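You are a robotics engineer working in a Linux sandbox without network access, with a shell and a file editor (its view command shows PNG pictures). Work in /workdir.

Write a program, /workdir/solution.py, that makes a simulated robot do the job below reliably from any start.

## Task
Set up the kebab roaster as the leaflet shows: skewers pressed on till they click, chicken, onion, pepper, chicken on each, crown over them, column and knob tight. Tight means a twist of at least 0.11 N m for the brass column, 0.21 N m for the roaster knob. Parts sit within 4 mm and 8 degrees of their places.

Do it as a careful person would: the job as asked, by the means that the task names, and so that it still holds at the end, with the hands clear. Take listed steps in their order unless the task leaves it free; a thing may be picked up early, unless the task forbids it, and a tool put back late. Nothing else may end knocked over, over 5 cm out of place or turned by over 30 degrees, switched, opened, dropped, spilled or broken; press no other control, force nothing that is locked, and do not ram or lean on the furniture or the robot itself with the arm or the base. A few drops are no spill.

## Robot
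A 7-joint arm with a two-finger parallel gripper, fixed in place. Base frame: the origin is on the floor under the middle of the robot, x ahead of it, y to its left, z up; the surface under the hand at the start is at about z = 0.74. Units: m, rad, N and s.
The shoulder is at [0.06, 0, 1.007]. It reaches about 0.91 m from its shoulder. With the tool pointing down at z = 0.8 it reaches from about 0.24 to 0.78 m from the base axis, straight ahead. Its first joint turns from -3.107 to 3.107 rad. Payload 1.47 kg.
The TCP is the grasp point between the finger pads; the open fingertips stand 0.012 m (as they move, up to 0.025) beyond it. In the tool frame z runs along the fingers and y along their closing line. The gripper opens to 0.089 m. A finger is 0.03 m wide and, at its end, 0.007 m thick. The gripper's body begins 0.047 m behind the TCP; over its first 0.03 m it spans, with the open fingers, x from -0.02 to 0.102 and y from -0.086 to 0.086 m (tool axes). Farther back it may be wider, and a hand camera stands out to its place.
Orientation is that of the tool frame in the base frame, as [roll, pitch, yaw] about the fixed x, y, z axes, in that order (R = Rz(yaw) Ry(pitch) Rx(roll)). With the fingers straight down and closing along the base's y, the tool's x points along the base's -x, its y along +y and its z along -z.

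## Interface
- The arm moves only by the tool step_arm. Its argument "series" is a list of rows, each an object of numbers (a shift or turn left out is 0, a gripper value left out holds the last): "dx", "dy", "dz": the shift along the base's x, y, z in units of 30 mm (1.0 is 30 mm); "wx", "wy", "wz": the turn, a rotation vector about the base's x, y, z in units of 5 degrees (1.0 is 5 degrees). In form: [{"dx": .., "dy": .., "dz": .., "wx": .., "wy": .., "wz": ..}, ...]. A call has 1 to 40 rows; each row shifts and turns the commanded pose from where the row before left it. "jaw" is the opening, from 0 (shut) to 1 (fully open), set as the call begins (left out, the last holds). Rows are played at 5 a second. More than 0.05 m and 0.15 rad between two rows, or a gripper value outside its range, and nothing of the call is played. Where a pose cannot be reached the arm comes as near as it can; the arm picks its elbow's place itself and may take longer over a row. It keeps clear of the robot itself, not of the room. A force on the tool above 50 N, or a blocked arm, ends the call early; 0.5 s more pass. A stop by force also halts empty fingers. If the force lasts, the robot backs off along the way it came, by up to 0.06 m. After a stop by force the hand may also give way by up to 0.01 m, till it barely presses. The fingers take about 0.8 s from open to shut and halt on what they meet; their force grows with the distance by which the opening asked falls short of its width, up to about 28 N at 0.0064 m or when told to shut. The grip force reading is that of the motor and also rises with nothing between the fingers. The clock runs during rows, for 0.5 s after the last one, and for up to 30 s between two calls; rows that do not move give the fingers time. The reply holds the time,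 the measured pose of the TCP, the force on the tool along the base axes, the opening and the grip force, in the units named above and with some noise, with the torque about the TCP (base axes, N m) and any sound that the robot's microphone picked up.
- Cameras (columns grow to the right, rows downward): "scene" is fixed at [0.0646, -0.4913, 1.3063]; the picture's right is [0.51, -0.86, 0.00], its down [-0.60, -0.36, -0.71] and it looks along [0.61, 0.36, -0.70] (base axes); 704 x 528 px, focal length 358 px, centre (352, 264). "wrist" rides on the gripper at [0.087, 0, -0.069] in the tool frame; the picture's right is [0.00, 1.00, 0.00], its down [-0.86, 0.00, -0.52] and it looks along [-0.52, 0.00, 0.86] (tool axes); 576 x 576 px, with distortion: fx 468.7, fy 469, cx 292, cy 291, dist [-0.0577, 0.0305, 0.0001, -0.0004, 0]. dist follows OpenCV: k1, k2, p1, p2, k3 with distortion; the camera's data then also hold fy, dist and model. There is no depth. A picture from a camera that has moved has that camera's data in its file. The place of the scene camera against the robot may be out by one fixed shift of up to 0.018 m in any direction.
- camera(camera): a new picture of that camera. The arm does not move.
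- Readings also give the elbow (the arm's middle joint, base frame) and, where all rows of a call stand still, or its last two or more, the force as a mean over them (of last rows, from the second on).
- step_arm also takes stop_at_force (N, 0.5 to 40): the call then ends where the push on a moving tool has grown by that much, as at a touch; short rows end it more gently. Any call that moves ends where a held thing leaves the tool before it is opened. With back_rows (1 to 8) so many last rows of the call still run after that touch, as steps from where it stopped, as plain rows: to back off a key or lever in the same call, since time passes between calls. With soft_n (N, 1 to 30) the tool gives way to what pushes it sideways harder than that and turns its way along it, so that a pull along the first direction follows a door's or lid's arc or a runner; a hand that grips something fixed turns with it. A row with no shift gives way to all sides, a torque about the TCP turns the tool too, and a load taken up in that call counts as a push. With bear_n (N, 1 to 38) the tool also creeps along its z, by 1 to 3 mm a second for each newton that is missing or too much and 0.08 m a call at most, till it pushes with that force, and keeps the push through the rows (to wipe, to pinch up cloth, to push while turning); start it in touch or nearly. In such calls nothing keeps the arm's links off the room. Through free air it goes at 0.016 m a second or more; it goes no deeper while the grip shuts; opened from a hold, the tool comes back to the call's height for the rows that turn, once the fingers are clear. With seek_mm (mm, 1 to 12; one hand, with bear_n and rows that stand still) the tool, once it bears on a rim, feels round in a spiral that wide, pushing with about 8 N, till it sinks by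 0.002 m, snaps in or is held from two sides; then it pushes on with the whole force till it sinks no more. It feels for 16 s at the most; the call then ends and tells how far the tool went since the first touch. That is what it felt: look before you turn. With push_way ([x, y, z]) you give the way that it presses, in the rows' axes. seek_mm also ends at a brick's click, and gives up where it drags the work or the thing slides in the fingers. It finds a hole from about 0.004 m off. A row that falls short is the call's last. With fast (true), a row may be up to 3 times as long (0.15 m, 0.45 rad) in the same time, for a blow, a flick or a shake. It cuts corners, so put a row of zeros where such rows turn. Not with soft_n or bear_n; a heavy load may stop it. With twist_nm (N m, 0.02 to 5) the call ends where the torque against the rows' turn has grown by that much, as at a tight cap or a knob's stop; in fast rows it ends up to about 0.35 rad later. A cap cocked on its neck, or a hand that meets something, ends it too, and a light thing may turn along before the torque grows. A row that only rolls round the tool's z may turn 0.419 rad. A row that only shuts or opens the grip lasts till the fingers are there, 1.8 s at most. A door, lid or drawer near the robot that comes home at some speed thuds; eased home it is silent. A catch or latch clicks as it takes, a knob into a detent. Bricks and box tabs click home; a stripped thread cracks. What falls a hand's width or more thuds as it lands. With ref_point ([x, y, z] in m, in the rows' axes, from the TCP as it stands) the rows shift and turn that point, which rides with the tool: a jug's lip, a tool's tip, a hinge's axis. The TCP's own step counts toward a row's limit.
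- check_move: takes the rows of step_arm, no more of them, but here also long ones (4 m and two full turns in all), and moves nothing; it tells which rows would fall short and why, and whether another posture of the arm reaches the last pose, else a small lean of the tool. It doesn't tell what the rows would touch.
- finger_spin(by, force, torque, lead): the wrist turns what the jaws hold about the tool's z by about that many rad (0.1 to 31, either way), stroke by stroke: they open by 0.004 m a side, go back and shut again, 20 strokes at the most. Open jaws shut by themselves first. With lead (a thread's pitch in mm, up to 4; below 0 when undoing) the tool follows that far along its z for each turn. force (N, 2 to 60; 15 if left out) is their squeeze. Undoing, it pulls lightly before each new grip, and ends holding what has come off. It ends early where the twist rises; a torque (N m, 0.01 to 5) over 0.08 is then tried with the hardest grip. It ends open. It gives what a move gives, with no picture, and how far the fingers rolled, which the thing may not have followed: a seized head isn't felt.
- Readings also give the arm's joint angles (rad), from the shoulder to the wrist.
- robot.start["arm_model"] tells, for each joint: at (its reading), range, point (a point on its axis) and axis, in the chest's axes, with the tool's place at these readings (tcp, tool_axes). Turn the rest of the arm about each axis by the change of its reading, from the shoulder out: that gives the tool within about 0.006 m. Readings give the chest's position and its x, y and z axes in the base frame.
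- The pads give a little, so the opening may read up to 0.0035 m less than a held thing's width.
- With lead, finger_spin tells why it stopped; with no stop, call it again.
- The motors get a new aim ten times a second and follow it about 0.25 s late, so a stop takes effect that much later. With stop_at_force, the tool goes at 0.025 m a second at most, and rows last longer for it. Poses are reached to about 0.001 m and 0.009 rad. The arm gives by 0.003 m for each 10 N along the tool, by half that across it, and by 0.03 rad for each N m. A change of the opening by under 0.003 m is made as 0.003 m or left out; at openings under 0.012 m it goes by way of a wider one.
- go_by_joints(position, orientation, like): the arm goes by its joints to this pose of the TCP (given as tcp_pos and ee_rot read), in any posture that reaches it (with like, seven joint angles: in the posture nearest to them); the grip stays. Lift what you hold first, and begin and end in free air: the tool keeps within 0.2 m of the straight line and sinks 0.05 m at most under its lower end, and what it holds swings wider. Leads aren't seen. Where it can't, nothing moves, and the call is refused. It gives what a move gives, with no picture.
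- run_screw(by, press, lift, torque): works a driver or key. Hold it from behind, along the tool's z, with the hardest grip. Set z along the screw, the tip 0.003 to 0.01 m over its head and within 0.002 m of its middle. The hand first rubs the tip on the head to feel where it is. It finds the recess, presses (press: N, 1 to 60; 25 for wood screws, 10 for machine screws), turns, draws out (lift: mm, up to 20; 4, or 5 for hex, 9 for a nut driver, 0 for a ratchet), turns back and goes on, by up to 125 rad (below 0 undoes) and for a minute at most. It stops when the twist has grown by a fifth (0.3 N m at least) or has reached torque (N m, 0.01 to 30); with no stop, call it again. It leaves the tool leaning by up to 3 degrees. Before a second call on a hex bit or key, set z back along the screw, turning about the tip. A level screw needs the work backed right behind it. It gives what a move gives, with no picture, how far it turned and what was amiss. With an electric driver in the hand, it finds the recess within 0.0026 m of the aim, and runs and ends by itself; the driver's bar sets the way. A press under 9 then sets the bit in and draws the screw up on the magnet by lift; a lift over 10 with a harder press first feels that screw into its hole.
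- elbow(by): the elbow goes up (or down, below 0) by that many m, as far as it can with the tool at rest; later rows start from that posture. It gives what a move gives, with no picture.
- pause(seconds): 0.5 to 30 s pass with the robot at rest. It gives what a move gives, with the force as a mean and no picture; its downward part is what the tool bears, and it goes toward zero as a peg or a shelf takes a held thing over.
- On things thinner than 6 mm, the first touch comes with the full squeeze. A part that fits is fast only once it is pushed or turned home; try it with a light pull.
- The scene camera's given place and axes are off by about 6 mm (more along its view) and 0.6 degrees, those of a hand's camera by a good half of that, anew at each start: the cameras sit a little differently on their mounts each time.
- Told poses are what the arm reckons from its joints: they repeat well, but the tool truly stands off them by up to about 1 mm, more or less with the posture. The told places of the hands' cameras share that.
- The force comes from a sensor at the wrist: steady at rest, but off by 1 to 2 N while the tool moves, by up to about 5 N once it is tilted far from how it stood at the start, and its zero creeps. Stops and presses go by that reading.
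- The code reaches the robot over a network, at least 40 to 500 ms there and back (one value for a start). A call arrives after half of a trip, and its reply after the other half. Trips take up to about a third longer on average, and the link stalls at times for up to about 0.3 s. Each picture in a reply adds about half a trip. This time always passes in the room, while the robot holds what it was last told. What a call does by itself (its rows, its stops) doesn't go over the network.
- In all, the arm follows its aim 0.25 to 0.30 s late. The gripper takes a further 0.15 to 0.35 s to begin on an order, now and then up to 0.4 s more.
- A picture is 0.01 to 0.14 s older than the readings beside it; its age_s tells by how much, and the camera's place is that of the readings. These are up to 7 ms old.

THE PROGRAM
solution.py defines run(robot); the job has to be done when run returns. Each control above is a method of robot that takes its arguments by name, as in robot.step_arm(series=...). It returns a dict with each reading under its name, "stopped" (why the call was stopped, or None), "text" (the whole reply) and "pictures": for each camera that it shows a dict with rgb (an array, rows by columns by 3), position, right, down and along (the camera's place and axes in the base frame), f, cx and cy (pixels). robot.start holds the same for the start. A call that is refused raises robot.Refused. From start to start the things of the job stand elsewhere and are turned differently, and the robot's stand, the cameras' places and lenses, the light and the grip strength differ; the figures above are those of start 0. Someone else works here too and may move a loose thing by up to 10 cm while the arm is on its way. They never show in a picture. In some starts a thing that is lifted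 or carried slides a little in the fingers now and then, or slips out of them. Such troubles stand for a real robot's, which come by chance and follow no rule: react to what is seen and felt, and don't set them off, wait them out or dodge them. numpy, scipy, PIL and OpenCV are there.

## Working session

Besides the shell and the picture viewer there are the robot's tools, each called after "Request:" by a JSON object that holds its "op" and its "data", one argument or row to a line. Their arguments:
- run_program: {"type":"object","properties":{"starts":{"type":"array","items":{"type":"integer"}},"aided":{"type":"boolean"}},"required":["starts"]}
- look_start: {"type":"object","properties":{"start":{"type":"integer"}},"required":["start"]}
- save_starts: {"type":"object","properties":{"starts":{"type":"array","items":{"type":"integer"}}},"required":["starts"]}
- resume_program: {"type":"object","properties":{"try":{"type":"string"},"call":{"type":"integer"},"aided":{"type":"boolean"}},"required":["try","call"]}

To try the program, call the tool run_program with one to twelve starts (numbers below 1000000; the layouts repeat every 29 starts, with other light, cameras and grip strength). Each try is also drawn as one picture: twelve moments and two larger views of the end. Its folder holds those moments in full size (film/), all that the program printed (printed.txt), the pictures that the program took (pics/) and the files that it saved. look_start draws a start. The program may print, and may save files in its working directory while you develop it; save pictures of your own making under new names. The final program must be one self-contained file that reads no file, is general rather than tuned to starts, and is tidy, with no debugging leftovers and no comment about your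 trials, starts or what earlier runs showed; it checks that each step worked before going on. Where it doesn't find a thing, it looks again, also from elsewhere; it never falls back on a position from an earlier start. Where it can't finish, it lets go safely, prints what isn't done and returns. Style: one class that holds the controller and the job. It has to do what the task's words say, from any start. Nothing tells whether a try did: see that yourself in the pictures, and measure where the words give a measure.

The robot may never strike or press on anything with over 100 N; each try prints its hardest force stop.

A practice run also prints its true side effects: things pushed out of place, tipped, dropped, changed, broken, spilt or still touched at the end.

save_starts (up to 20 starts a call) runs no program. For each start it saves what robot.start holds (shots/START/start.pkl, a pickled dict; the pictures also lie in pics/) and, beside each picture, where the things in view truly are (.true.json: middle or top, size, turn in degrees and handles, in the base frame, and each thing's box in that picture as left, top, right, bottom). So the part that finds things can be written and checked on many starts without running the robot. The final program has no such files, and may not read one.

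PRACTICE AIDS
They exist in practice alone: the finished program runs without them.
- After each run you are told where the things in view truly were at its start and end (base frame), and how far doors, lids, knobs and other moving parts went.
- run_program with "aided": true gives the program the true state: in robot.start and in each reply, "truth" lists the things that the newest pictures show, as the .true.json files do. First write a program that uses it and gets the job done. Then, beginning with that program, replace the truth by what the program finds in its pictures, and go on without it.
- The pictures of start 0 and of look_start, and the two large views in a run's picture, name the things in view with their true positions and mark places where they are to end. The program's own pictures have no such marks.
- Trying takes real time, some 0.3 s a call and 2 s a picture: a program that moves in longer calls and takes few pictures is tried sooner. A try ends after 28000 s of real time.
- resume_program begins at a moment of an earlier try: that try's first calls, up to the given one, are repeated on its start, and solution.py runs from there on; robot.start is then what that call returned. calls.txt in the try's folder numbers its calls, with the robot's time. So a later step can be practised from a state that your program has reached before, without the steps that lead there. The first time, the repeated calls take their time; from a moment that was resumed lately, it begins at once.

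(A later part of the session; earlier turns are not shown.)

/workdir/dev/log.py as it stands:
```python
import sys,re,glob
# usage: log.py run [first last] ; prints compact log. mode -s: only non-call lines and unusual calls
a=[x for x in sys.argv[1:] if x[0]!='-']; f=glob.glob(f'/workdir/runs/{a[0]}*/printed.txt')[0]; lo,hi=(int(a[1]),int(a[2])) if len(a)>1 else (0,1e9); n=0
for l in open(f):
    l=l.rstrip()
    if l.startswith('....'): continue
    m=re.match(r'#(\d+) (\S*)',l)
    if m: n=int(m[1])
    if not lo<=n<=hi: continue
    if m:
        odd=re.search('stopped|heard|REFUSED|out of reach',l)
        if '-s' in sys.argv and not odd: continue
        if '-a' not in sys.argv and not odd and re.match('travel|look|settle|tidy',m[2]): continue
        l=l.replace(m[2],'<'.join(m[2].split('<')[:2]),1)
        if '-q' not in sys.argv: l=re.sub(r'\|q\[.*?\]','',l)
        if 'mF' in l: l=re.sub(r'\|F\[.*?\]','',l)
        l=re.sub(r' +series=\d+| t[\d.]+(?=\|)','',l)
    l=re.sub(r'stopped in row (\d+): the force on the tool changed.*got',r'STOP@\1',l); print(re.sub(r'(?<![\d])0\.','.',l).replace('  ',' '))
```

```bash
cd /workdir && sed -n 420,600p src/c_job.py; cat src/b_arm.py
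```

```text
            item = self.set_down()
        raise RuntimeError('it could not be turned upright')

    def pose_for(self, point, heading):
        """The hand pose that has the held thing upright on a point of the pan's frame."""
        pitch = self.upright_pitch()
        return placed(self.pan, point) - hand(heading, pitch) @ self.held.place, heading, pitch

    def crown_heading(self, near):
        """The nearest heading at which the crown's rings are over the skewers."""
        arm = hand(near, self.upright_pitch()) @ self.held.axes @ PEGS[0]
        return near + wrap(compass(self.pan.axes @ PEGS[0]) - compass(arm), 2 * np.pi / 3)

    def line_up(self, top, depth):
        """Carries the held thing over the top of a peg, rod or stud and looks at both; gives the heading."""
        kind = self.held.shape
        for _ in range(3):
            headings = [self.crown_heading(h) for h in (0, 2.1, 4.2)] if kind is CROWN else np.radians(np.arange(0, 360, 10))
            inward = compass(-self.pan.axes @ top)
            options = [(6 * length(top[:2]) * abs(wrap(heading - inward)), *self.pose_for(top - UP * depth, heading),
                        kind.width + 0.014) for heading in headings]
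            heading = self.choose(options, depth + 0.04)[1]
            self.travel(*self.pose_for(top + UP * 0.04, heading))
            view = self.look()
            self.watch_load(view)
            if self.track_pan([without(view, [self.load()])]) and abs(self.upright_pitch() - self.pitch) < 0.1:
                return self.crown_heading(heading) if kind is CROWN else heading
        raise RuntimeError('it could not be lined up')

    def slide_on(self, top, depth):
        """Lowers the held thing over a peg, rod or stud, trying a little to each side if it lands on the end.

        Gives the way by which it stays short of the depth.
        """
        heading = self.line_up(top, depth)
        stride, above, entry, enough = (0.0025, 0.008, 0.024, 0.014) if self.held.shape in FOOD else (0.0011, 0.005, 0.012, 0.0045)
        for ahead, aside in ((0, 0), (1, 0), (-1, 0), (2, 0), (-2, 0), (0, 1), (0, -1)):
            place, heading, pitch = self.pose_for(top + UP * above, heading)
            place = place + stride * (ahead * level(heading) + aside * level(heading + np.pi / 2))
            self.settle(place, heading, pitch, 0.4 * stride)
            left = self.lower(above + entry, 4)
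            if left > entry - enough:
                left = self.lower(left, 7)
            if left < entry - enough:
                return self.lower(left + depth - entry, 7, 0.005 if depth > 0.03 else 0.002) if depth > entry else left
            self.rise(above + entry - left + 0.002)
        raise RuntimeError('it would not go on')

    def seen_at(self, kind, seat, tolerance):
        """The thing that pictures show at a seat, or no more than so far over it; None if they show none."""
        views = []
        for side in (0.3, -0.6, 1.1):
            target = placed(self.pan, seat * [0.5, 0.5, 0.7] + UP * kind.height / 2)
            heading = compass(-self.pan.axes @ seat) if length(seat[:2]) else bearing(target) + np.pi
            views.append(self.look_from(target, 0.3, heading + side, 0.3))
            if not self.track_pan(views[-1:]):
                continue
            place = placed(self.pan, seat)
            guesses = [best_shift(thing(kind, place + UP * 0.008, axes), views, (0, 0, 0.012), 0.002) for axes in yaws(kind, 0.002)]
            found = best(refine(guess, views, [0.0003, 0.0003, 0.003], [0, 0, 0.2]) for guess in best(guesses, 3))
            print('   CONFIRM', kind.name, (1000 * (found.place - place)).round(1), round(found.score, 2))  #DBG
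            if found.score > SEEN and abs(found.place[2] - place[2]) < tolerance:
                return found
        return None

    def grip_upright(self, kind, seat):
        """Takes a grip from straight above on a thing that is on its peg or stud, unless the hand has one."""
        if self.held and (abs(self.pitch) > 0.02 or abs(self.held.place[0]) > 0.0018):
            self.let_go()
        if not self.held:
            item = self.seen_at(kind, seat, 0.02)
            if not item:
                raise RuntimeError('it did not stay on')
            self.grasp(item)

    # ---- the steps

    def put_on(self, kind, seat):
        if kind in FOOD:
            tip = SEAT + SKEWER.height
            self.slide_on(at_height(seat, tip), min(self.held.place[2] + PALM, tip - seat[2]) - 0.006)
            self.let_go()
        elif kind is CROWN:
            if self.slide_on(UP * STUD_TOP, STUD_TOP - seat[2]) > 0.012:
                raise RuntimeError('its rings did not go over the skewers')
            self.let_go()
        else:
            self.slide_on(at_height(seat, STUD_TOP if kind is KNOB else PEG_TOP), 0.012)

    def screw_tight(self, torque):
        self.held = None
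        for _ in range(6):
            self.reading = self.robot.finger_spin(by=31, lead=1, torque=torque)
            self.take_measured_pose()
            if 'torque asked' in (self.reading['stopped'] or ''):
                return
        raise RuntimeError('it did not come tight')

    def press_home(self):
        """Pushes in short steps until the click. Under load the arm gives outward, which is made up for."""
        aim = self.measured()[0]
        push = -0.003 * (UP + 0.4 * level(bearing(aim)))
        for _ in range(14):
            self.follow([(self.place + push + (aim - self.measured()[0]) * [0.7, 0.7, 0], self.heading, self.pitch)])
            clicked = 'heard' in self.reading
            if clicked or self.reading['ft_force'][2] > 38:
                break
        home = self.measured()[0]
        self.follow([(home + UP * (0 if clicked else 0.004), self.heading, self.pitch)], step=0.01)
        if not clicked and self.measured()[0][2] > home[2] + 0.002:
            raise RuntimeError('it did not click, and it yields to a light pull')

    def make_fast(self, kind, seat):
        self.grip_upright(kind, seat)
        if kind is SKEWER:
            self.press_home()
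        else:
            self.screw_tight(KNOB_TORQUE if kind is KNOB else COLUMN_TORQUE)
        self.let_go()

    def free_hand(self):
        if self.held:
            self.lift()
            self.set_down()
        elif self.place[2] < self.clear_height():
            self.rise(0.03)

    def mount_part(self, kind, seat):
        """One step of the leaflet, in several attempts if need be; False if all of them fail."""
        brought = False
        for attempt in range(7):
            try:
                if attempt:
                    self.free_hand()
                if not (brought and self.seen_at(kind, seat, 0.02)):
                    brought = False
                    if attempt or not self.pan:
                        self.take_stock(attempt)
                    self.fetch(kind, attempt)
                    brought = True
                    self.put_on(kind, seat)
                if kind in (COLUMN, SKEWER, KNOB):
                    self.make_fast(kind, seat)
                if not self.seen_at(kind, seat, 0.0035):
                    raise RuntimeError('it is not seen in its place')
                self.mounted.append(thing(kind, seat))
                self.pan.shape = roaster_shape(self.mounted)
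                return True
            except (RuntimeError, self.robot.Refused) as setback:
                print(f'Setback with the {kind.name}: {setback}.')
        return False

    def run(self):
        steps = recipe()
        while steps and self.mount_part(*steps[0]):
            steps.pop(0)
        if steps:
            print('Not done: ' + ', '.join(kind.name for kind, _ in steps) + '.')
        try:
            self.free_hand()
        except (RuntimeError, self.robot.Refused) as setback:
            print(f'The part in the hand could not be put down: {setback}.')
        self.tidy_posture()


def run(robot):
    KebabRoaster(robot).run()


# ---------------------------------------------------------------- arm and hand
# A hand pose is a place, a heading (the way that the hand camera looks)
# and a pitch (how far the fingers tip toward that heading); the closing line stays level.

SHOULDER = np.array([0.06, 0.0, 1.007])
UPPER_ARM, UPPER_BEND = np.hypot(0.0525, 0.293), np.arctan2(0.0525, 0.293)
FOREARM, FOREARM_BEND = np.hypot(0.0775, 0.3425), np.arctan2(-0.0775, 0.3425)
WRIST_BACK, WRIST_ASIDE = 0.247, 0.076
MAX_STRETCH = 0.641
FULL_GAP = 0.0887
PALM = 0.047
CAMERA_PLACE = np.array([0.087, 0.0, -0.069])
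CAMERA_LEAN = 0.543
CLEAR_Z = BOARD_Z + 0.165
PITCHES = np.arange(-20, 15) * 0.05


def hand(heading, pitch):
    heading, pitch = np.broadcast_arrays(np.asarray(heading, float), np.asarray(pitch, float))
    y = level(heading + np.pi / 2)
    z = level(heading) * np.sin(pitch)[..., None] - UP * np.cos(pitch)[..., None]
    return np.stack([np.cross(y, z), y, z], -1)


def posture(place, axes):
    """The joint angles with the elbow up, and the distance from the shoulder to the wrist."""
    x, z = axes[..., 0], axes[..., 2]
    flange = place - WRIST_BACK * z - SHOULDER
    forearm = unit(flange)
    for _ in range(12):
        aside = unit(forearm - dot(forearm, z)[..., None] * z)
        wrist = flange - WRIST_ASIDE * aside
        stretch = np.linalg.norm(wrist, axis=-1)
        swing = np.arctan2(wrist[..., 1], wrist[..., 0])
        slope = np.arccos(wrist[..., 2] / stretch)
        upper, fore = (np.arccos(np.clip((a * a + stretch ** 2 - b * b) / (2 * a * stretch), -1, 1))
                       for a, b in ((UPPER_ARM, FOREARM), (FOREARM, UPPER_ARM)))
        lift, bend = slope - upper - UPPER_BEND, slope + fore - FOREARM_BEND
        forearm = level(swing) * np.sin(bend)[..., None] + UP * np.cos(bend)[..., None]
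    hinge, plane = np.cross(aside, z), level(swing + np.pi / 2)
    twist = np.arctan2(dot(np.cross(plane, hinge), forearm), dot(plane, hinge))
    flex = np.arctan2(dot(forearm, aside), dot(forearm, z))
    roll = np.arctan2(dot(np.cross(aside, x), z), dot(aside, x))
    return np.stack([swing, lift, 0 * lift, bend - lift, twist, flex, roll], -1), stretch


def strain(place, axes):
    """How awkward a pose is for the arm: 0 when easy, infinite when out of reach."""
    joints, stretch = posture(place, axes)
    elbow, twist, flex, roll = joints[..., 3], np.abs(joints[..., 4]), joints[..., 5], np.abs(joints[..., 6])
    able = (stretch < MAX_STRETCH) & (elbow < 3.12) & (twist < 1.5) & (flex > 0.2) & (roll < 2.9)
    cost = 3 * np.maximum(roll - 2.3, 0) + 5 * np.maximum(0.45 - flex, 0) + np.maximum(twist - 0.8, 0)
    return np.where(able, cost, np.inf)


def within_reach(place, axes):
    """The places, drawn in toward the shoulder as far as the arm needs."""
    for _ in range(4):
        excess = np.maximum(posture(place, axes)[1] - MAX_STRETCH, 0)
        place = place - excess[..., None] * unit((place - SHOULDER) * [1, 1, 0])
    return place


def beyond_pitches(pitch):
    """By how much a pitch is more than the hand can take near the board."""
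    return abs(pitch - np.clip(pitch, PITCHES[0], PITCHES[-1]))


def bearing(place):
    return np.arctan2(place[..., 1] - SHOULDER[1], place[..., 0] - SHOULDER[0])


def fingertip(gap):
    """How far the fingertips stand beyond the TCP at an opening."""
    return np.sqrt(0.055 ** 2 - (0.0355 - (FULL_GAP - gap) / 2) ** 2) - 0.030


def hand_boxes(gap):
    """The hand's half on the side of +y as boxes (low and high corner) in the tool frame."""
    y, tip = gap / 2, fingertip(gap)
    return np.array([[[-0.015, y, tip - 0.016], [0.015, y + 0.007, tip]],
                     [[-0.015, y, tip - 0.060], [0.015, y + 0.013, tip - 0.016]],
                     [[-0.015, y, tip - 0.075], [0.015, y + 0.024, tip - 0.040]],
                     [[-0.010, y, -0.090], [0.010, y + 0.042, tip - 0.060]],
                     [[-0.020, 0, -0.077], [0.020, 0.048, -PALM]],
                     [[-0.034, 0, -0.150], [0.034, 0.048, -0.075]],
                     [[-0.057, 0, -0.125], [-0.030, 0.018, -0.078]],
                     [[0.066, 0, -0.110], [0.104, 0.022, -0.062]],
                     [[-0.050, 0, -0.300], [0.050, 0.050, -0.150]]])


def corners(boxes):
    pick = np.array([[i, j, k] for i in (0, 1) for j in (0, 1) for k in (0, 1)])
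    half = boxes[:, pick, np.arange(3)]
    return np.concatenate([half, half * [1, -1, 1]])


def clearance(place, axes, gap, points):
    """The least distance between the hand, on its way straight down to a pose, and some points."""
    points = points[length((points - place)[:, :2]) < 0.25]
    local = (np.concatenate([points - UP * above for above in (0, 0.015, 0.03)]) - place) @ axes
    local[:, 1] = np.abs(local[:, 1])
    return min(length(np.maximum(np.maximum(low - local, local - high), 0)).min(initial=1) for low, high in hand_boxes(gap))


def width_across(item, heading):
    """How wide a thing is between the fingers."""
    if item.shape in FOOD:
        return np.ptp(placed(item, item.shape.points) @ level(heading + np.pi / 2))
    askew = np.arcsin(abs(item.axes[:, 2] @ level(heading + np.pi / 2)))
    return item.shape.width / np.cos(askew) + 0.035 * np.tan(askew)


def between_pads(held):
    """A thing, in the tool frame, as the closing fingers leave it: in the middle, and a post squared up."""
    held = moved(held, [0, -middle(held)[1], 0])
    axis = held.axes[:, 2]
    return moved(held, spin=np.cross(axis, unit(axis * [1, 0, 1]))) if held.shape in (*POSTS, KNOB) else held


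def grips(item, crowded):
    """The ways to take a thing, as points between the pads with a heading and a cost each.

    For a crowded place there are more of them: askew, and off the thing's middle.
    """
    kind, axis = item.shape, item.axes[:, 2]
    if kind is CROWN:
        return [(placed(item, share * end + UP * 0.005), compass(item.axes @ end) + back, back + 10 * (share - 0.49))
                for end in PEGS for back in (0, np.pi) for share in (0.49, 0.6)[:1 + crowded]]
    if axis[2] > 0.7:
        height = {'column': 0.096, 'skewer': 0.078, 'knob': 0.019}.get(kind.name, kind.height / 2)
    else:
        height = 0.065 if kind in POSTS else kind.height / 2
    if abs(axis[2]) < 0.98:
        headings, offs = compass(axis) + np.array([0, np.pi]), np.arange(-3, 4) * 0.12
    else:
        count = max(kind.sides, 4) if kind.sides else 36
        headings = compass(item.axes[:, 0]) + np.arange(count) * 2 * np.pi / count
        offs = np.arange(-4, 5) * 0.16 if crowded and count == 4 else [0]
    ways = []
    for heading, off, slide in product(headings, offs, (0, -0.6, 0.6, -1, 1) if crowded else [0]):
        if kind in POSTS:
            point = placed(item, UP * np.clip(height + 0.045 * slide, 0.02 + COLLAR * (kind is SKEWER), 0.105))
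        else:
            point = placed(item, UP * height) + slide * (0.02 if kind.sides else 0.011) * level(heading + off)
        ways.append((point, heading + off, 6 * abs(off) + 3 * abs(slide)))
    return ways
```

```bash
cd /workdir && python3 dev/log.py 016_start171 0 50 | cut -c1-260
```

```text
#1 __init__<run camera camera=wrist taken
STEP column [.   .   .0056] real 1
#2 survey<take_stock camera camera=scene taken
#21 travel<look_from jaw=1.0|[.4742,.4019,.9568]|F[.5,-1.0,.4]|T[.04,.05,.04]|gap.0887|gf.1|stops so far: 1,the hardest at 52 N|stopped in row 10: the force on the tool passed its limit at 52 N (the readings are from after the stop); the commanded pose is now 
#24 travel<look_from jaw=1.0|[.4235,.3881,.9797]|F[-1.1,-1.4,.3]|T[.12,-.11,.11]|gap.0887|gf.1|stops so far: 2,the hardest at 61 N|stopped in row 4: the force on the tool passed its limit at 61 N (the readings are from after the stop); the commanded pose is no
#27 travel<look_from jaw=1.0|[.4088,.3892,.986]|F[-.2,.1,.2]|T[-.02,-.02,.01]|gap.0887|gf.1|stops so far: 3,the hardest at 92 N|stopped in row 3: the force on the tool passed its limit at 92 N (the readings are from after the stop); the commanded pose is now t
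Setback with the column: the arm could not get there.
#28 survey<take_stock camera camera=scene taken
  mount [-.002 -.0145 -.0125 .0096 -.0115 -.0034] pan [ .1814 -.3961 .754 ] yaw 119 tilt .0 s -.01
Setback with the column: the pan was not found.
#49 survey<take_stock camera camera=scene taken
```

```bash
cd /workdir; python3 dev/log.py 016_start171 0 50 -a | cut -c1-240; ls runs/016_start171 | head -30; ls runs/016_start171/film runs/016_start171/pics | head -40; cat dev/v.py
```

```text
#1 __init__<run camera camera=wrist taken
STEP column [.   .   .0056] real 1
#2 survey<take_stock camera camera=scene taken
#3 tidy_posture<survey|[.4063,-.3466,1.0647]|F[.1,.0,.0]|T[.0,.01,.0]|gap.0887|gf.0
#4 tidy_posture<survey go_by_joints position=[.406, -.346, 1.065] like=[-.785, .036, .0, 1.718, .0, 1.388, 1.8] orientation=[-3.142, .0, -2.585]|[.4066,-.3465,1.0651]|F[-.3,-.1,.3]|T[.01,-.04,.01]|gap.0887|gf.0
#5 travel<look_from jaw=1.0|[.4386,-.442,1.1222]|mF[-.23,-.38,1.3]|T[.04,.06,.04]|gap.0887|gf.1
#6 look<look_from camera camera=wrist taken
#7 travel<look_from jaw=1.0|[.439,-.1318,1.1213]|mF[-.41,.14,1.02]|T[.07,.01,.06]|gap.0887|gf.0
#8 look<look_from camera camera=wrist taken
#9 travel<look_from jaw=1.0|[.439,.1785,1.1211]|mF[-.56,-.2,1.13]|T[.08,.05,.05]|gap.0887|gf.1
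#10 look<look_from camera camera=wrist taken
#11 travel<look_from jaw=1.0|[.4556,.267,.9607]|mF[.09,.19,-.11]|T[.0,-.01,.03]|gap.0887|gf.0
#12 look<look_from camera camera=wrist taken
#13 tidy_posture<travel|[.4552,.2664,1.0039]|F[.1,.1,.2]|T[-.03,.0,.01]|gap.0887|gf.1
#14 tidy_posture<travel go_by_joints position=[.455, .267, 1.004] like=[.593, .003, .0, 1.93, .0, 1.209, 1.8] orientation=[-3.142, .0, -1.207]|[.4547,.267,1.004]|F[.0,.1,.0]|T[-.01,.0,.01]|gap.0887|gf.1
#15 travel<look_from jaw=1.0|[.5469,.2954,.9516]|mF[.49,.02,-.29]|T[-.02,.02,.02]|gap.0887|gf.1
#16 look<look_from camera camera=wrist taken
#17 tidy_posture<travel|[.5465,.2957,1.0042]|F[.4,-.4,-.2]|T[.05,.07,.02]|gap.0887|gf.1
#18 tidy_posture<travel go_by_joints position=[.487, .26, 1.004] like=[.547, .079, .0, 1.839, .0, 1.223, 1.351] orientation=[3.142, .0, -.804]|[.4867,.2597,1.0038]|F[-.1,.1,-.4]|T[-.02,.01,.01]|gap.0887|gf.3
#19 travel<look_from jaw=1.0|[.5208,.3983,.9615]|mF[.06,.08,.03]|T[.03,-.03,.02]|gap.0887|gf.0
#20 look<look_from camera camera=wrist taken
#21 travel<look_from jaw=1.0|[.4742,.4019,.9568]|F[.5,-1.0,.4]|T[.04,.05,.04]|gap.0887|gf.1|stops so far: 1,the hardest at 52 N|stopped in row 10: the force on the tool passed its limit at 52 N (the readings are from after the stop); the co
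#22 tidy_posture<travel|[.4744,.3997,1.0014]|F[.3,-3.5,-2.2]|T[.19,-.01,.0]|gap.0887|gf.0|stops so far: 1,the hardest at 52 N
#23 tidy_posture<travel go_by_joints position=[.419, .348, 1.004] like=[.77, .079, .0, 1.839, -.0, 1.223, -.752] orientation=[3.142, .0, 1.522]|[.4186,.3482,1.0042]|F[-.2,.0,-.2]|T[-.02,-.01,.01]|gap.0887|gf.2|stops so far: 1,the hardest at
#24 travel<look_from jaw=1.0|[.4235,.3881,.9797]|F[-1.1,-1.4,.3]|T[.12,-.11,.11]|gap.0887|gf.1|stops so far: 2,the hardest at 61 N|stopped in row 4: the force on the tool passed its limit at 61 N (the readings are from after the stop); the 
#25 tidy_posture<travel|[.4234,.3876,1.0046]|F[-1.0,-1.7,-.3]|T[.15,-.08,.15]|gap.0887|gf.1|stops so far: 2,the hardest at 61 N
#26 tidy_posture<travel go_by_joints position=[.402, .365, 1.004] like=[.818, .079, .0, 1.839, .0, 1.223, -.881] orientation=[3.142, .0, 1.699]|[.4016,.3647,1.0046]|F[-.1,.0,.4]|T[.0,-.02,.01]|gap.0887|gf.1|stops so far: 2,the hardest at 61
#27 travel<look_from jaw=1.0|[.4088,.3892,.986]|F[-.2,.1,.2]|T[-.02,-.02,.01]|gap.0887|gf.1|stops so far: 3,the hardest at 92 N|stopped in row 3: the force on the tool passed its limit at 92 N (the readings are from after the stop); the com
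Setback with the column: the arm could not get there.
#28 survey<take_stock camera camera=scene taken
#29 tidy_posture<survey|[.4084,.3887,1.0033]|F[-.3,-.1,.0]|T[-.01,-.04,.01]|gap.0887|gf.0|stops so far: 3,the hardest at 92 N
#30 tidy_posture<survey go_by_joints position=[.394, .372, 1.004] like=[.84, .079, .0, 1.839, .0, 1.223, -.929] orientation=[3.142, .0, 1.769]|[.3936,.3722,1.0044]|F[.0,.1,.3]|T[-.01,-.01,.01]|gap.0887|gf.0|stops so far: 3,the hardest at 92
#31 travel<look_from jaw=1.0|[.4433,.1777,1.1611]|mF[.42,-.98,.44]|T[.1,.09,.08]|gap.0887|gf.1|stops so far: 3,the hardest at 92 N
#32 look<look_from camera camera=wrist taken
#33 travel<look_from jaw=1.0|[.443,-.1324,1.1617]|mF[.45,-1.05,.01]|T[.08,.08,.06]|gap.0887|gf.1|stops so far: 3,the hardest at 92 N
#34 look<look_from camera camera=wrist taken
#35 travel<look_from jaw=1.0|[.4429,-.4424,1.1615]|mF[.16,-1.05,.51]|T[.11,.07,.08]|gap.0887|gf.1|stops so far: 3,the hardest at 92 N
#36 look<look_from camera camera=wrist taken
#37 tidy_posture<travel|[.4428,-.4423,1.1615]|mF[.23,-.67,.48]|T[.08,.08,.05]|gap.0887|gf.0|stops so far: 3,the hardest at 92 N
#38 tidy_posture<travel go_by_joints position=[.387, -.378, 1.162] like=[-.857, .143, .0, 1.304, .0, 1.695, -1.682] orientation=[3.142, .0, .825]|[.3873,-.3781,1.1614]|F[-.5,.2,-.6]|T[-.03,-.07,.0]|gap.0887|gf.1|stops so far: 3,the hardest 
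#39 travel<look_from jaw=1.0|[.125,-.4002,.9624]|mF[-.24,.07,-.26]|T[.0,-.03,.02]|gap.0887|gf.1|stops so far: 3,the hardest at 92 N
#40 look<look_from camera camera=wrist taken
#41 travel<look_from jaw=1.0|[.1158,-.4951,.9537]|mF[.19,-.45,.06]|T[.03,.01,.01]|gap.0887|gf.1|stops so far: 3,the hardest at 92 N
#42 look<look_from camera camera=wrist taken
#43 travel<look_from jaw=1.0|[.2196,-.5114,.9621]|mF[.04,.17,-.05]|T[-.03,-.03,.01]|gap.0887|gf.0|stops so far: 3,the hardest at 92 N
#44 look<look_from camera camera=wrist taken
#45 travel<look_from jaw=1.0|[.2959,-.4371,.9538]|mF[-.1,.08,-.27]|T[.03,.0,.0]|gap.0887|gf.0|stops so far: 3,the hardest at 92 N
#46 look<look_from camera camera=wrist taken
#47 travel<look_from jaw=1.0|[.2183,-.4064,.9745]|mF[.38,-.19,-.13]|T[.05,.07,.03]|gap.0887|gf.0|stops so far: 3,the hardest at 92 N
#48 look<look_from camera camera=wrist taken
  mount [-.002 -.0145 -.0125 .0096 -.0115 -.0034] pan [ .1814 -.3961 .754 ] yaw 119 tilt .0 s -.01
Setback with the column: the pan was not found.
#49 survey<take_stock camera camera=scene taken
#50 tidy_posture<survey|[.2185,-.4061,1.0054]|F[.3,-.1,-.2]|T[.01,.05,.03]|gap.0887|gf.0|stops so far: 3,the hardest at 92 N
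calls.txt
film
film.png
pics
printed.txt
solution.py
v006.pkl
v008.pkl
v010.pkl
v012.pkl
v016.pkl
v020.pkl
v032.pkl
v034.pkl
v036.pkl
v040.pkl
v042.pkl
v044.pkl
v046.pkl
v048.pkl
v053.pkl
v055.pkl
v057.pkl
v059.pkl
v061.pkl
v063.pkl
v065.pkl
v067.pkl
v072.pkl
v074.pkl
runs/016_start171/film:
00_0s.png
01_15s.png
02_41s.png
03_55s.png
04_76s.png
05_95s.png
06_124s.png
07_152s.png
08_181s.png
09_216s.png
10_272s.png
11_304s.png

runs/016_start171/pics:
000_scene.json
000_scene.png
000_wrist.json
000_wrist.png
001_wrist.json
001_wrist.png
002_scene.json
002_scene.png
007_wrist.json
007_wrist.png
009_wrist.json
009_wrist.png
012_wrist.json
012_wrist.png
015_wrist.json
015_wrist.png
020_wrist.json
020_wrist.png
025_wrist.json
025_wrist.png
034_scene.json
034_scene.png
039_wrist.json
039_wrist.png
041_wrist.json
import sys,glob,json,pickle,time,re,numpy as np,cv2
sys.path.insert(0,'/workdir/src'); import main as M; from main import *
np.set_printoptions(precision=4,suppress=True,linewidth=200)
M0=np.array([-0.0003,0.0036,0.0059,-0.0024,0.0056,0.0016])
def fmask(v):
    v.valid[350:,:120]=0; v.valid[350:,455:]=0
    v.board_tint=np.array([-0.2,0.11]); return v
def old(name,run='004_start0',mount=M0):
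    return fmask(remount(make_view(pickle.load(open(f'/workdir/runs/{run}/{name}.pkl','rb'))),mount))
def raw(run):
    out=[]
    for f in sorted(glob.glob(f'/workdir/runs/{run}*/pics/*_wrist.png'))[1:]:
        d=json.load(open(f[:-3]+'json')); d['rgb']=cv2.imread(f)[:,:,::-1]; out.append(d)
    return out
def load(run,only=None):
    P=sorted(glob.glob(f'/workdir/runs/{run}*/pics/*_wrist.png'),key=lambda f:int(f.split('/')[-1].split('_')[0])); K=sorted(glob.glob(f'/workdir/runs/{run}*/v*.pkl'),key=lambda f:int(f.split('/v')[-1][:-4])); out=[]
    P=P[len(P)-len(K):]
    for p,k in zip(P,K):
        if only is not None and int(k.split('/v')[-1][:-4]) not in only: continue
        d=pickle.load(open(k,'rb')); A=d['told_axes']
        v=make_view(dict(rgb=cv2.imread(p)[:,:,::-1],right=A[:,0],down=A[:,1],along=A[:,2],position=d['told_place'],f=d['focal'][0],fy=d['focal'][1],cx=d['centre'][0],cy=d['centre'][1],dist=d['dist']))
        if 'valid' in d: d['valid']=np.unpackbits(d['valid']).reshape(576,576).astype(np.float32)
        else: fmask(v)
        vars(v).update(d); out.append(remount(v,d['mount']))
    return out
def show(v,items,half=None,size=380,at=None):
    if half is None: c=np.array([287.5,287.5]); h=288
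    else: at=middle(items[0]) if at is None else at; c=project(v,at); h=half/pixel_size(v,at)
    t=np.linspace(h,-h,size).astype(np.float32); X,Y=np.meshgrid(np.float32(c[0])+t,np.float32(c[1])+t)
    im=cv2.remap(v.rgb*(0.6+0.4*v.valid[...,None]),X,Y,cv2.INTER_CUBIC).clip(0,255).astype(np.uint8)[:,:,::-1].copy()
    for it,col in zip(items,[(0,0,255),(0,255,0),(255,0,255),(0,255,255)]*9):
        for q in (c+h-edges_of(it,v,max(2,6*2*h/size)).pixels)/(2*h)*(size-1):
            if 0<q.min() and q.max()<size-2: x,y=int(q[0]),int(q[1]); im[y:y+2,x:x+2]=col
    return im
def mont(ims,cols=4,out='/workdir/tmp/a.png'):
    ims=list(ims)
    while len(ims)%cols: ims.append(ims[0]*0)
    cv2.imwrite(out,np.vstack([np.hstack(ims[i:i+cols]) for i in range(0,len(ims),cols)]))
def desc(t): return f'{t.shape.name} {t.place.round(4)} yaw {np.degrees(compass(upright(t.axes)[:,0])):.1f} tilt {np.degrees(tilt(t.axes)):.1f} s {t.score:.2f}'
def tune(f,x,steps=(0.001,0.0005,0.0002)):
    x=np.array(x,float); b=f(x)
    for s in steps:
        for it in range(6):
            imp=False
            for i in range(len(x)):
                for d in (s,-s):
                    while True:
                        y=x.copy(); y[i]+=d; c=f(y)
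                        if c>b+1e-4: x,b,imp=y,c,True
                        else: break
            if not imp: break
    return x,b
def fitq(t,V):
    s=n=0
    for v in V:
        e=nearest_edges(t,v,3); s+=(e.weight/(1+e.distance**2)).sum(); n+=e.valid.sum()
    return s/n
NAMES={'roaster pan':'pan','chicken chunk':'chicken','onion round':'onion','green pepper chunk':'pepper'}
def truth(n):
    T=json.load(open(f'/workdir/shots/{n%29}/pics/000_scene.true.json'))['things']
    for t in T: t['name']=NAMES.get(t['name'],'crown' if 'crown' in t['name'] else 'skewer' if 'skewer' in t['name'] else t['name'])
    return T
def err(it,T):
    L=[t for t in T if t['name']==it.shape.name]
    if not L: return ''
    t=min(L,key=lambda t:length(middle(it)-t['centre'])); return f" | err {(1000*(middle(it)-t['centre'])).round(1)} yaw {t['yaw']} tilt {t['tilt']}"
KINDS={k.name:k for k in (LEAFLET,PAN,BOARD,COLUMN,SKEWER,KNOB,CROWN,CHICKEN,ONION,PEPPER)}
def thaw(x):
    if isinstance(x,list): return [thaw(y) for y in x]
    if isinstance(x,tuple) and x and isinstance(x[0],str) and x[0]=='T': return thing(KINDS[x[1]],*x[2:])
    return x
def state(v):
    s=Item(**{k:thaw(x) for k,x in v.state.items()})
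    s.load=s.held and thing(s.held.shape,v.tcp+v.tool@s.held.place,v.tool@s.held.axes)
    return s
def tv(v): return Item(**{**vars(v),'place':(v.place-v.tcp)@v.tool,'axes':v.tool.T@v.axes,'valid':np.ones_like(v.valid),'maps':{}})
def label(im,t): cv2.putText(im,str(t),(3,14),0,0.5,(0,255,255),1); return im
def cam_in_tool(run):
    V=load(run,range(4,21)); P=np.median([(v.told_place-v.tcp)@v.tool for v in V],0); A=Rotation.from_matrix([v.tool.T@v.told_axes for v in V]).mean().as_matrix(); return P,A
def tv2(v,c): return remount(Item(**{**vars(v),'told_place':c[0],'told_axes':c[1],'valid':np.ones_like(v.valid),'maps':{}}),v.mount)
def exams(run,name):
    out=[]; last=[]
    for l in open(glob.glob(f'/workdir/runs/{run}*/printed.txt')[0]):
        m=re.match(r'#(\d+) look<look_from<examine',l)
        if m: last.append(int(m[1]))
        m=re.match(r' +examine moved \d+ (\w+) \[(.*?)\]',l)
        if m:
            if m[1]==name or name is None: out.append((last,np.array(m[2].split(),float),KINDS[m[1]]))
            last=[]
    return out
def fake(v):
    s=state(v); k=KebabRoaster.__new__(KebabRoaster); vars(k).update({a:b for a,b in vars(s).items() if a!='load'}); k.reading={'joint angles':[0]*7,'finger_gap':.08}
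    if not getattr(k,"leaflet",None): k.leaflet=thing(LEAFLET,placed(k.board,np.array([.25,0,-.015])),k.board.axes)
    k.pan.shape=roaster_shape(k.mounted); return k
```

```bash
cd /workdir && sed -n 1,330p src/a_head.py
```

```text
"""Sets up the kebab roaster: column, skewers, four layers of food, crown and knob.

Every part has a shape model, whose edges are matched to pictures of the hand camera: where it lies,
while it is held, and once it is in its place.
"""
from itertools import product
from types import SimpleNamespace as Item

import cv2
import numpy as np
from scipy.spatial import ConvexHull
from scipy.spatial.transform import Rotation

# ---------------------------------------------------------------- geometry

UP = np.array([0.0, 0.0, 1.0])


def turn(vector):
    return Rotation.from_rotvec(vector).as_matrix()


def turn_between(start, end):
    return Rotation.from_matrix(end @ start.T).as_rotvec()


def length(vector):
    return np.linalg.norm(vector, axis=-1)


def unit(vector):
    return vector / (length(vector)[..., None] + 1e-12)


def dot(a, b):
    return (a * b).sum(-1)


def level(angle):
    """The level unit vector of each compass angle."""
    angle = np.asarray(angle, float)
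    return np.stack([np.cos(angle), np.sin(angle), np.zeros_like(angle)], -1)


def compass(vector):
    return np.arctan2(vector[..., 1], vector[..., 0])


def wrap(angle, period=2 * np.pi):
    return (angle + period / 2) % period - period / 2


def at_height(point, z):
    return np.array([point[0], point[1], z])


def tilt(axes):
    return np.arccos(np.clip(axes[..., 2, 2], -1, 1))


def upright(axes):
    """The axes after the shortest turn that makes their z point up."""
    return turn(unit(np.cross(axes[:, 2] + 1e-9, UP)) * tilt(axes)) @ axes


def grid(centre, half, step, yaw=0.0):
    """A level grid of points round a centre; its first index runs along the yaw."""
    a, b = (np.arange(-round(h / step), round(h / step) + 1) * step for h in np.broadcast_to(half, 2))
    return centre + a[:, None, None] * level(yaw) + b[None, :, None] * level(yaw + np.pi / 2)


# ---------------------------------------------------------------- shapes
# A shape's origin is the middle of its underside. It is made of convex parts, whose outlines show in
# a picture, and of lines, which are sharp edges on it.

BOARD_Z = 0.754
TABLE_Z = 0.739
BOARD_HALF = np.array([0.180, 0.415])
PAN_FLOOR, SEAT, PEG_TOP = 0.0045, 0.0056, 0.020
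COLLAR, SHOULDER_OF_COLUMN = 0.0168, 0.116
PEGS = 0.065 * level(np.radians([90, 210, 330]))


def ring(radius, z, at=0.0, count=32):
    return at + UP * z + radius * level(np.linspace(0, 2 * np.pi, count + 1))


def solid(*points):
    hull = ConvexHull(np.concatenate(points))
    return Item(points=hull.points[hull.vertices], planes=np.unique(hull.equations.round(6), axis=0))


def lathe(*profile, at=0.0, count=20):
    return solid(*(ring(radius, z, at, count) for radius, z in profile))


def bar(start, end, half_width, half_height, count=8):
    side = unit(np.cross(UP, end - start))
    section = level((np.arange(count) + 0.5) * 2 * np.pi / count) / np.cos(np.pi / count)
    section = section[:, :1] * side * half_width + section[:, 1:2] * UP * half_height
    return solid(start + section, end + section)


def shape(name, parts, lines, width, sides, colour=None, slack=0.0, screens=()):
    """width is what the jaws close on, sides the order of the symmetry (0 when round), slack how far
    the true outline strays from the model's; screens are further parts whose outlines are not used."""
    bodies = parts + list(screens)
    points = np.concatenate([body.points for body in bodies] + lines)
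    return Item(name=name, parts=parts, bodies=bodies, lines=lines, width=width, sides=sides, colour=colour,
                slack=slack, points=points, height=points[:, 2].max(), radius=length(points[:, :2]).max(), cloud=None)


def food_shape(name, size, squareness, rounding, sides):
    outline, half = ring(1.0, 0.0, count=24), np.array(size) / 2
    outline /= (np.abs(outline) ** squareness).sum(1, keepdims=True) ** (1 / squareness)
    layers = [outline * (half - rounding * (1 - np.cos(angle))) + UP * (half + side * (half - rounding * (1 - np.sin(angle))))
              for side in (-1, 1) for angle in np.radians([0, 45, 90])]
    holes = [ring(0.004, 0.0), ring(0.004, size[2])]
    return shape(name, [solid(*layers)], holes * 3, size[1], sides, name, 0.001)


def pan_shape():
    wire = np.array([[0.113, 0.030, 0.0195], [0.137, 0.030, 0.0195], [0.144, 0.023, 0.0195]])
    wire = np.concatenate([wire, wire[::-1] * [1, -1, 1]])
    handles = [bar(a * [side, 1, 1], b * [side, 1, 1], 0.0023, 0.0023)
               for side in (-1, 1) for a, b in zip(wire, wire[1:])]
    pegs = [lathe((0.003, PAN_FLOOR), (0.003, 0.016), (0.0015, 0.019), at=at, count=12) for at in PEGS]
    stud = lathe((0.003, PAN_FLOOR), (0.003, 0.019), count=12)
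    lines = [ring(0.1155, 0.022, count=120), ring(0.1042, PAN_FLOOR, count=120)]
    return shape('pan', handles + 3 * pegs + [stud], lines, 0.0, 1)


def crown_shape():
    parts = [lathe((0.013, 0), (0.013, 0.010))]
    lines = 3 * [ring(0.0034, 0.010)]
    for end in PEGS:
        way = compass(end)
        parts += [lathe((0.0105, 0), (0.0105, 0.010), at=end), bar(UP * 0.005, end + UP * 0.005, 0.006, 0.005, 4)]
        lines += [ring(0.0047, 0.010, end), UP * 0.010 + np.concatenate([
            0.013 * level(way + np.linspace(-np.pi / 3, -0.48, 4)), end + 0.0105 * level(way + np.linspace(-2.53, 2.53, 24)),
            0.013 * level(way + np.linspace(0.48, np.pi / 3, 4))])]
    return shape('crown', [], lines, 0.012, 3, screens=parts)


def board_shape():
    outline = np.array([[1, 1, 0], [-1, 1, 0], [-1, -1, 0], [1, -1, 0], [1, 1, 0]]) * [*BOARD_HALF, 0]
    return shape('board', [], [outline], 0.0, 2, screens=[solid(outline, outline + UP * (TABLE_Z - BOARD_Z))])


def leaflet_shape():
    outline = np.array([[0, 1, 0], [0, -1, 0], [1, -1, 1], [1, 1, 1], [0, 1, 0]]) * [0.152, 0.21, 0.265]
    kind = shape('leaflet', [], [outline], 0.0, 1, screens=[solid(outline, outline * [1, 1, 0])])
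    kind.cloud = np.linspace(np.linspace(outline[0], outline[1], 30), np.linspace(outline[3], outline[2], 30), 22).reshape(-1, 3)
    return kind


LEAFLET = leaflet_shape()
PAN = pan_shape()
BOWL = shape('bowl', [], PAN.lines, 0.0, 0)
CROWN = crown_shape()
BOARD = board_shape()
COLUMN = shape('column', [lathe((0.010, 0), (0.010, 0.116), count=6), lathe((0.003, 0.116), (0.003, 0.139))],
               [ring(0.010, 0.116, count=6)], 0.018, 6, 'brass')
SKEWER = shape('skewer', [lathe((0.012, 0), (0.012, COLLAR)), lathe((0.0035, COLLAR), (0.0035, 0.128), (0.0015, 0.135))],
               [ring(0.012, COLLAR)], 0.007, 0)
KNOB = shape('knob', [lathe((0.011, 0.0048), (0.0155, 0.009), (0.0155, 0.0257), (0.008, 0.0275)), lathe((0.011, 0), (0.011, 0.0048))],
             [ring(0.0155, 0.0257), ring(0.011, 0)] + 3 * [ring(0.003, 0)], 0.031, 0, 'black')
CHICKEN = food_shape('chicken', (0.041, 0.0385, 0.022), 3.5, 0.0045, 2)
ONION = food_shape('onion', (0.0435, 0.0435, 0.013), 2, 0.001, 0)
PEPPER = food_shape('pepper', (0.0373, 0.0373, 0.011), 6, 0.004, 4)
HOLE = shape('hole', [], [ring(0.004, 0.0)], 0.0, 0)
FOOD = (CHICKEN, ONION, PEPPER)
POSTS = (COLUMN, SKEWER)


def thing(kind, place, axes=np.eye(3), score=0.0):
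    return Item(shape=kind, place=np.array(place, float), axes=axes, score=score)


def placed(item, points):
    return item.place + points @ item.axes.T


def middle(item):
    return placed(item, UP * item.shape.height / 2)


def moved(item, shift=0.0, spin=(0, 0, 0)):
    """A copy that is shifted, and turned about its middle."""
    axes = turn(spin) @ item.axes
    return thing(item.shape, middle(item) + shift - axes[:, 2] * item.shape.height / 2, axes, item.score)


def cloud(item):
    """Points a few millimetres apart that fill a thing."""
    kind = item.shape
    if kind.cloud is None:
        points = [np.linspace(a, b, 2 + int(length(b - a) / 0.005)) for line in kind.lines for a, b in zip(line, line[1:])]
        for body in kind.bodies:
            for z in np.arange(body.points[:, 2].max(), body.points[:, 2].min(), -0.006):
                cut = np.minimum(body.points, [1, 1, z])
                points += [cut, (cut + at_height(cut.mean(0), z)) / 2]
        points = np.concatenate(points)
        kind.cloud = points[np.unique(np.round(points / 0.004), axis=0, return_index=True)[1]]
    return placed(item, kind.cloud)


def roaster_shape(mounted):
    """The pan with things on it. Those that may be turned any way only serve as screens."""
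    parts, lines, screens = list(PAN.parts), list(PAN.lines), []
    for item in mounted:
        kind = item.shape
        if kind in FOOD:
            screens.append(lathe((kind.radius + 0.002, 0), (kind.radius + 0.002, kind.height + 0.002), at=item.place))
            continue
        bodies = [solid(placed(item, body.points)) for body in kind.bodies]
        if kind is COLUMN:
            screens.append(lathe((0.011, 0), (0.011, SHOULDER_OF_COLUMN), at=item.place))
            parts += 3 * bodies[1:]
        else:
            (parts if kind.parts else screens).extend(bodies)
            lines += [placed(item, line) for line in kind.lines]
    return shape('pan', parts, lines, 0.0, 1, screens=screens)


def hidden(points, eye, part):
    """Which points a convex part hides from an eye."""
    normals, offsets = part.planes[:, :3], part.planes[:, 3] + 0.0002
    outside, rate = points @ normals.T + offsets, (eye - points) @ normals.T + 1e-12
    crossing = -outside / rate
    return np.where(rate < 0, crossing, 0).max(1, initial=0) < np.where(rate > 0, crossing, 1).min(1, initial=1)


# ---------------------------------------------------------------- pictures

# Logs of red and of blue over green, less those of the board.
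COLOURS = {'board': [(0.0, 0.0), (0.1, -0.08)], 'grey': [(0.21, -0.12)], 'onion': [(0.25, -0.28)],
           'wood': [(0.40, -0.43), (0.48, -0.52), (0.60, -0.68)], 'chicken': [(0.47, -0.34), (0.60, -0.46), (0.75, -0.62)],
           'pepper': [(-0.30, -1.0), (-0.12, -0.55)], 'brass': [(0.33, -1.1), (0.28, -0.75)]}


def make_view(picture):
    left, _, right = np.linalg.svd(np.array([picture['right'], picture['down'], picture['along']]).T)
    view = Item(rgb=np.asarray(picture['rgb'], np.float32), told_axes=left @ right,
                told_place=np.array(picture['position'], float),
                focal=np.array([picture['f'], picture.get('fy', picture['f'])], float),
                centre=np.array([picture['cx'], picture['cy']], float),
                dist=np.array(picture.get('dist', np.zeros(5)), float), maps={})
    view.valid = np.ones(view.rgb.shape[:2], np.float32)
    soft = cv2.GaussianBlur(np.sqrt(view.rgb + 10), (0, 0), 0.8)
    view.slope = np.concatenate([cv2.Sobel(soft, -1, 1, 0), cv2.Sobel(soft, -1, 0, 1)], -1) / 8
    view.grain = 2 * np.median(length(view.slope)) + 0.05
    return remount(view, np.zeros(6))


def remount(view, mount):
    """Corrects the camera's pose by a shift and a turn in its own axes."""
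    view.place = view.told_place + view.told_axes @ mount[:3]
    view.axes = view.told_axes @ turn(mount[3:])
    return view


def project(view, points):
    local = (points - view.place) @ view.axes
    depth = np.maximum(local[..., 2], 1e-3)
    x, y = np.clip(local[..., 0] / depth, -3, 3), np.clip(local[..., 1] / depth, -3, 3)
    k1, k2, p1, p2, k3 = view.dist
    r2 = np.minimum(x * x + y * y, 1.5)
    gain = 1 + r2 * (k1 + r2 * (k2 + r2 * k3))
    return np.stack([x * gain + 2 * p1 * x * y + p2 * (r2 + 2 * x * x),
                     y * gain + 2 * p2 * x * y + p1 * (r2 + 2 * y * y)], -1) * view.focal + view.centre


def sample(image, pixels):
    """The image's values at any array of pixel places; zero outside."""
    flat = pixels.reshape(-1, 2).astype(np.float32)
    count, width = len(flat), 256
    flat = np.concatenate([flat, np.zeros((width - count % width, 2), np.float32)]).reshape(-1, width, 2)
    values = cv2.remap(image, flat, None, cv2.INTER_LINEAR)
    return values.reshape((-1,) + image.shape[2:])[:count].reshape(pixels.shape[:-1] + image.shape[2:])


def masked(view, point_sets):
    """A copy of a view in which what lies behind some convex bodies does not count."""
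    cover = np.zeros(view.valid.shape, np.uint8)
    for points in point_sets:
        cv2.fillConvexPoly(cover, cv2.convexHull(project(view, points).astype(np.int32)), 1)
    return Item(**{**vars(view), 'maps': {}, 'valid': view.valid * (1 - cv2.dilate(cover, np.ones((11, 11))))})


def without(view, items):
    return masked(view, [placed(item, body.points) for item in items for body in item.shape.bodies])


def pixel_size(view, point):
    return length(point - view.place) / view.focal[0]


def tint(rgb):
    logs = np.log(rgb + 8)
    return logs[..., ::2] - logs[..., 1:2]


def colour_map(view, name):
    """How far each pixel has the named colour, from 0 to 1."""
    if name not in view.maps:
        rgb = cv2.GaussianBlur(view.rgb, (0, 0), 1.2)
        red, blue = np.moveaxis(tint(rgb) - view.board_tint, -1, 0)
        apart = {key: np.min([np.hypot(red - r - blue + b, 2.5 * (red - r + blue - b)) for r, b in tints], 0)
                 for key, tints in COLOURS.items()}
        nearest = np.min(list(apart.values()), 0)
        for key in COLOURS:
            view.maps[key] = np.clip(1 - (apart[key] - nearest) / 0.05, 0, 1).astype(np.float32) * view.valid
        light = rgb.max(-1)
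        dark = np.clip((0.7 - light / np.percentile(light, 70)) / 0.2, 0, 1)
        view.maps['black'] = dark * view.maps['grey']
    return view.maps[name]


def edge_map(view, blur):
    """The way that edges run at each pixel, as the cosine and sine of twice their angle, and its validity."""
    if blur not in view.maps:
        across, down = view.slope[..., :3], view.slope[..., 3:]
        a, b, c = dot(across, across), dot(down, down), dot(across, down)
        energy = np.maximum(a + b, 1.3 * cv2.GaussianBlur(a + b, (0, 0), 2.5)) + (1.5 * view.grain) ** 2
        field = np.stack([a - b, 2 * c], -1) * (view.valid / energy)[..., None]
        if blur:
            field = cv2.GaussianBlur(field, (0, 0), blur) * np.hypot(1, blur / 1.8)
        view.maps[blur] = np.dstack([field, view.valid]).astype(np.float32)
    return view.maps[blur]
```

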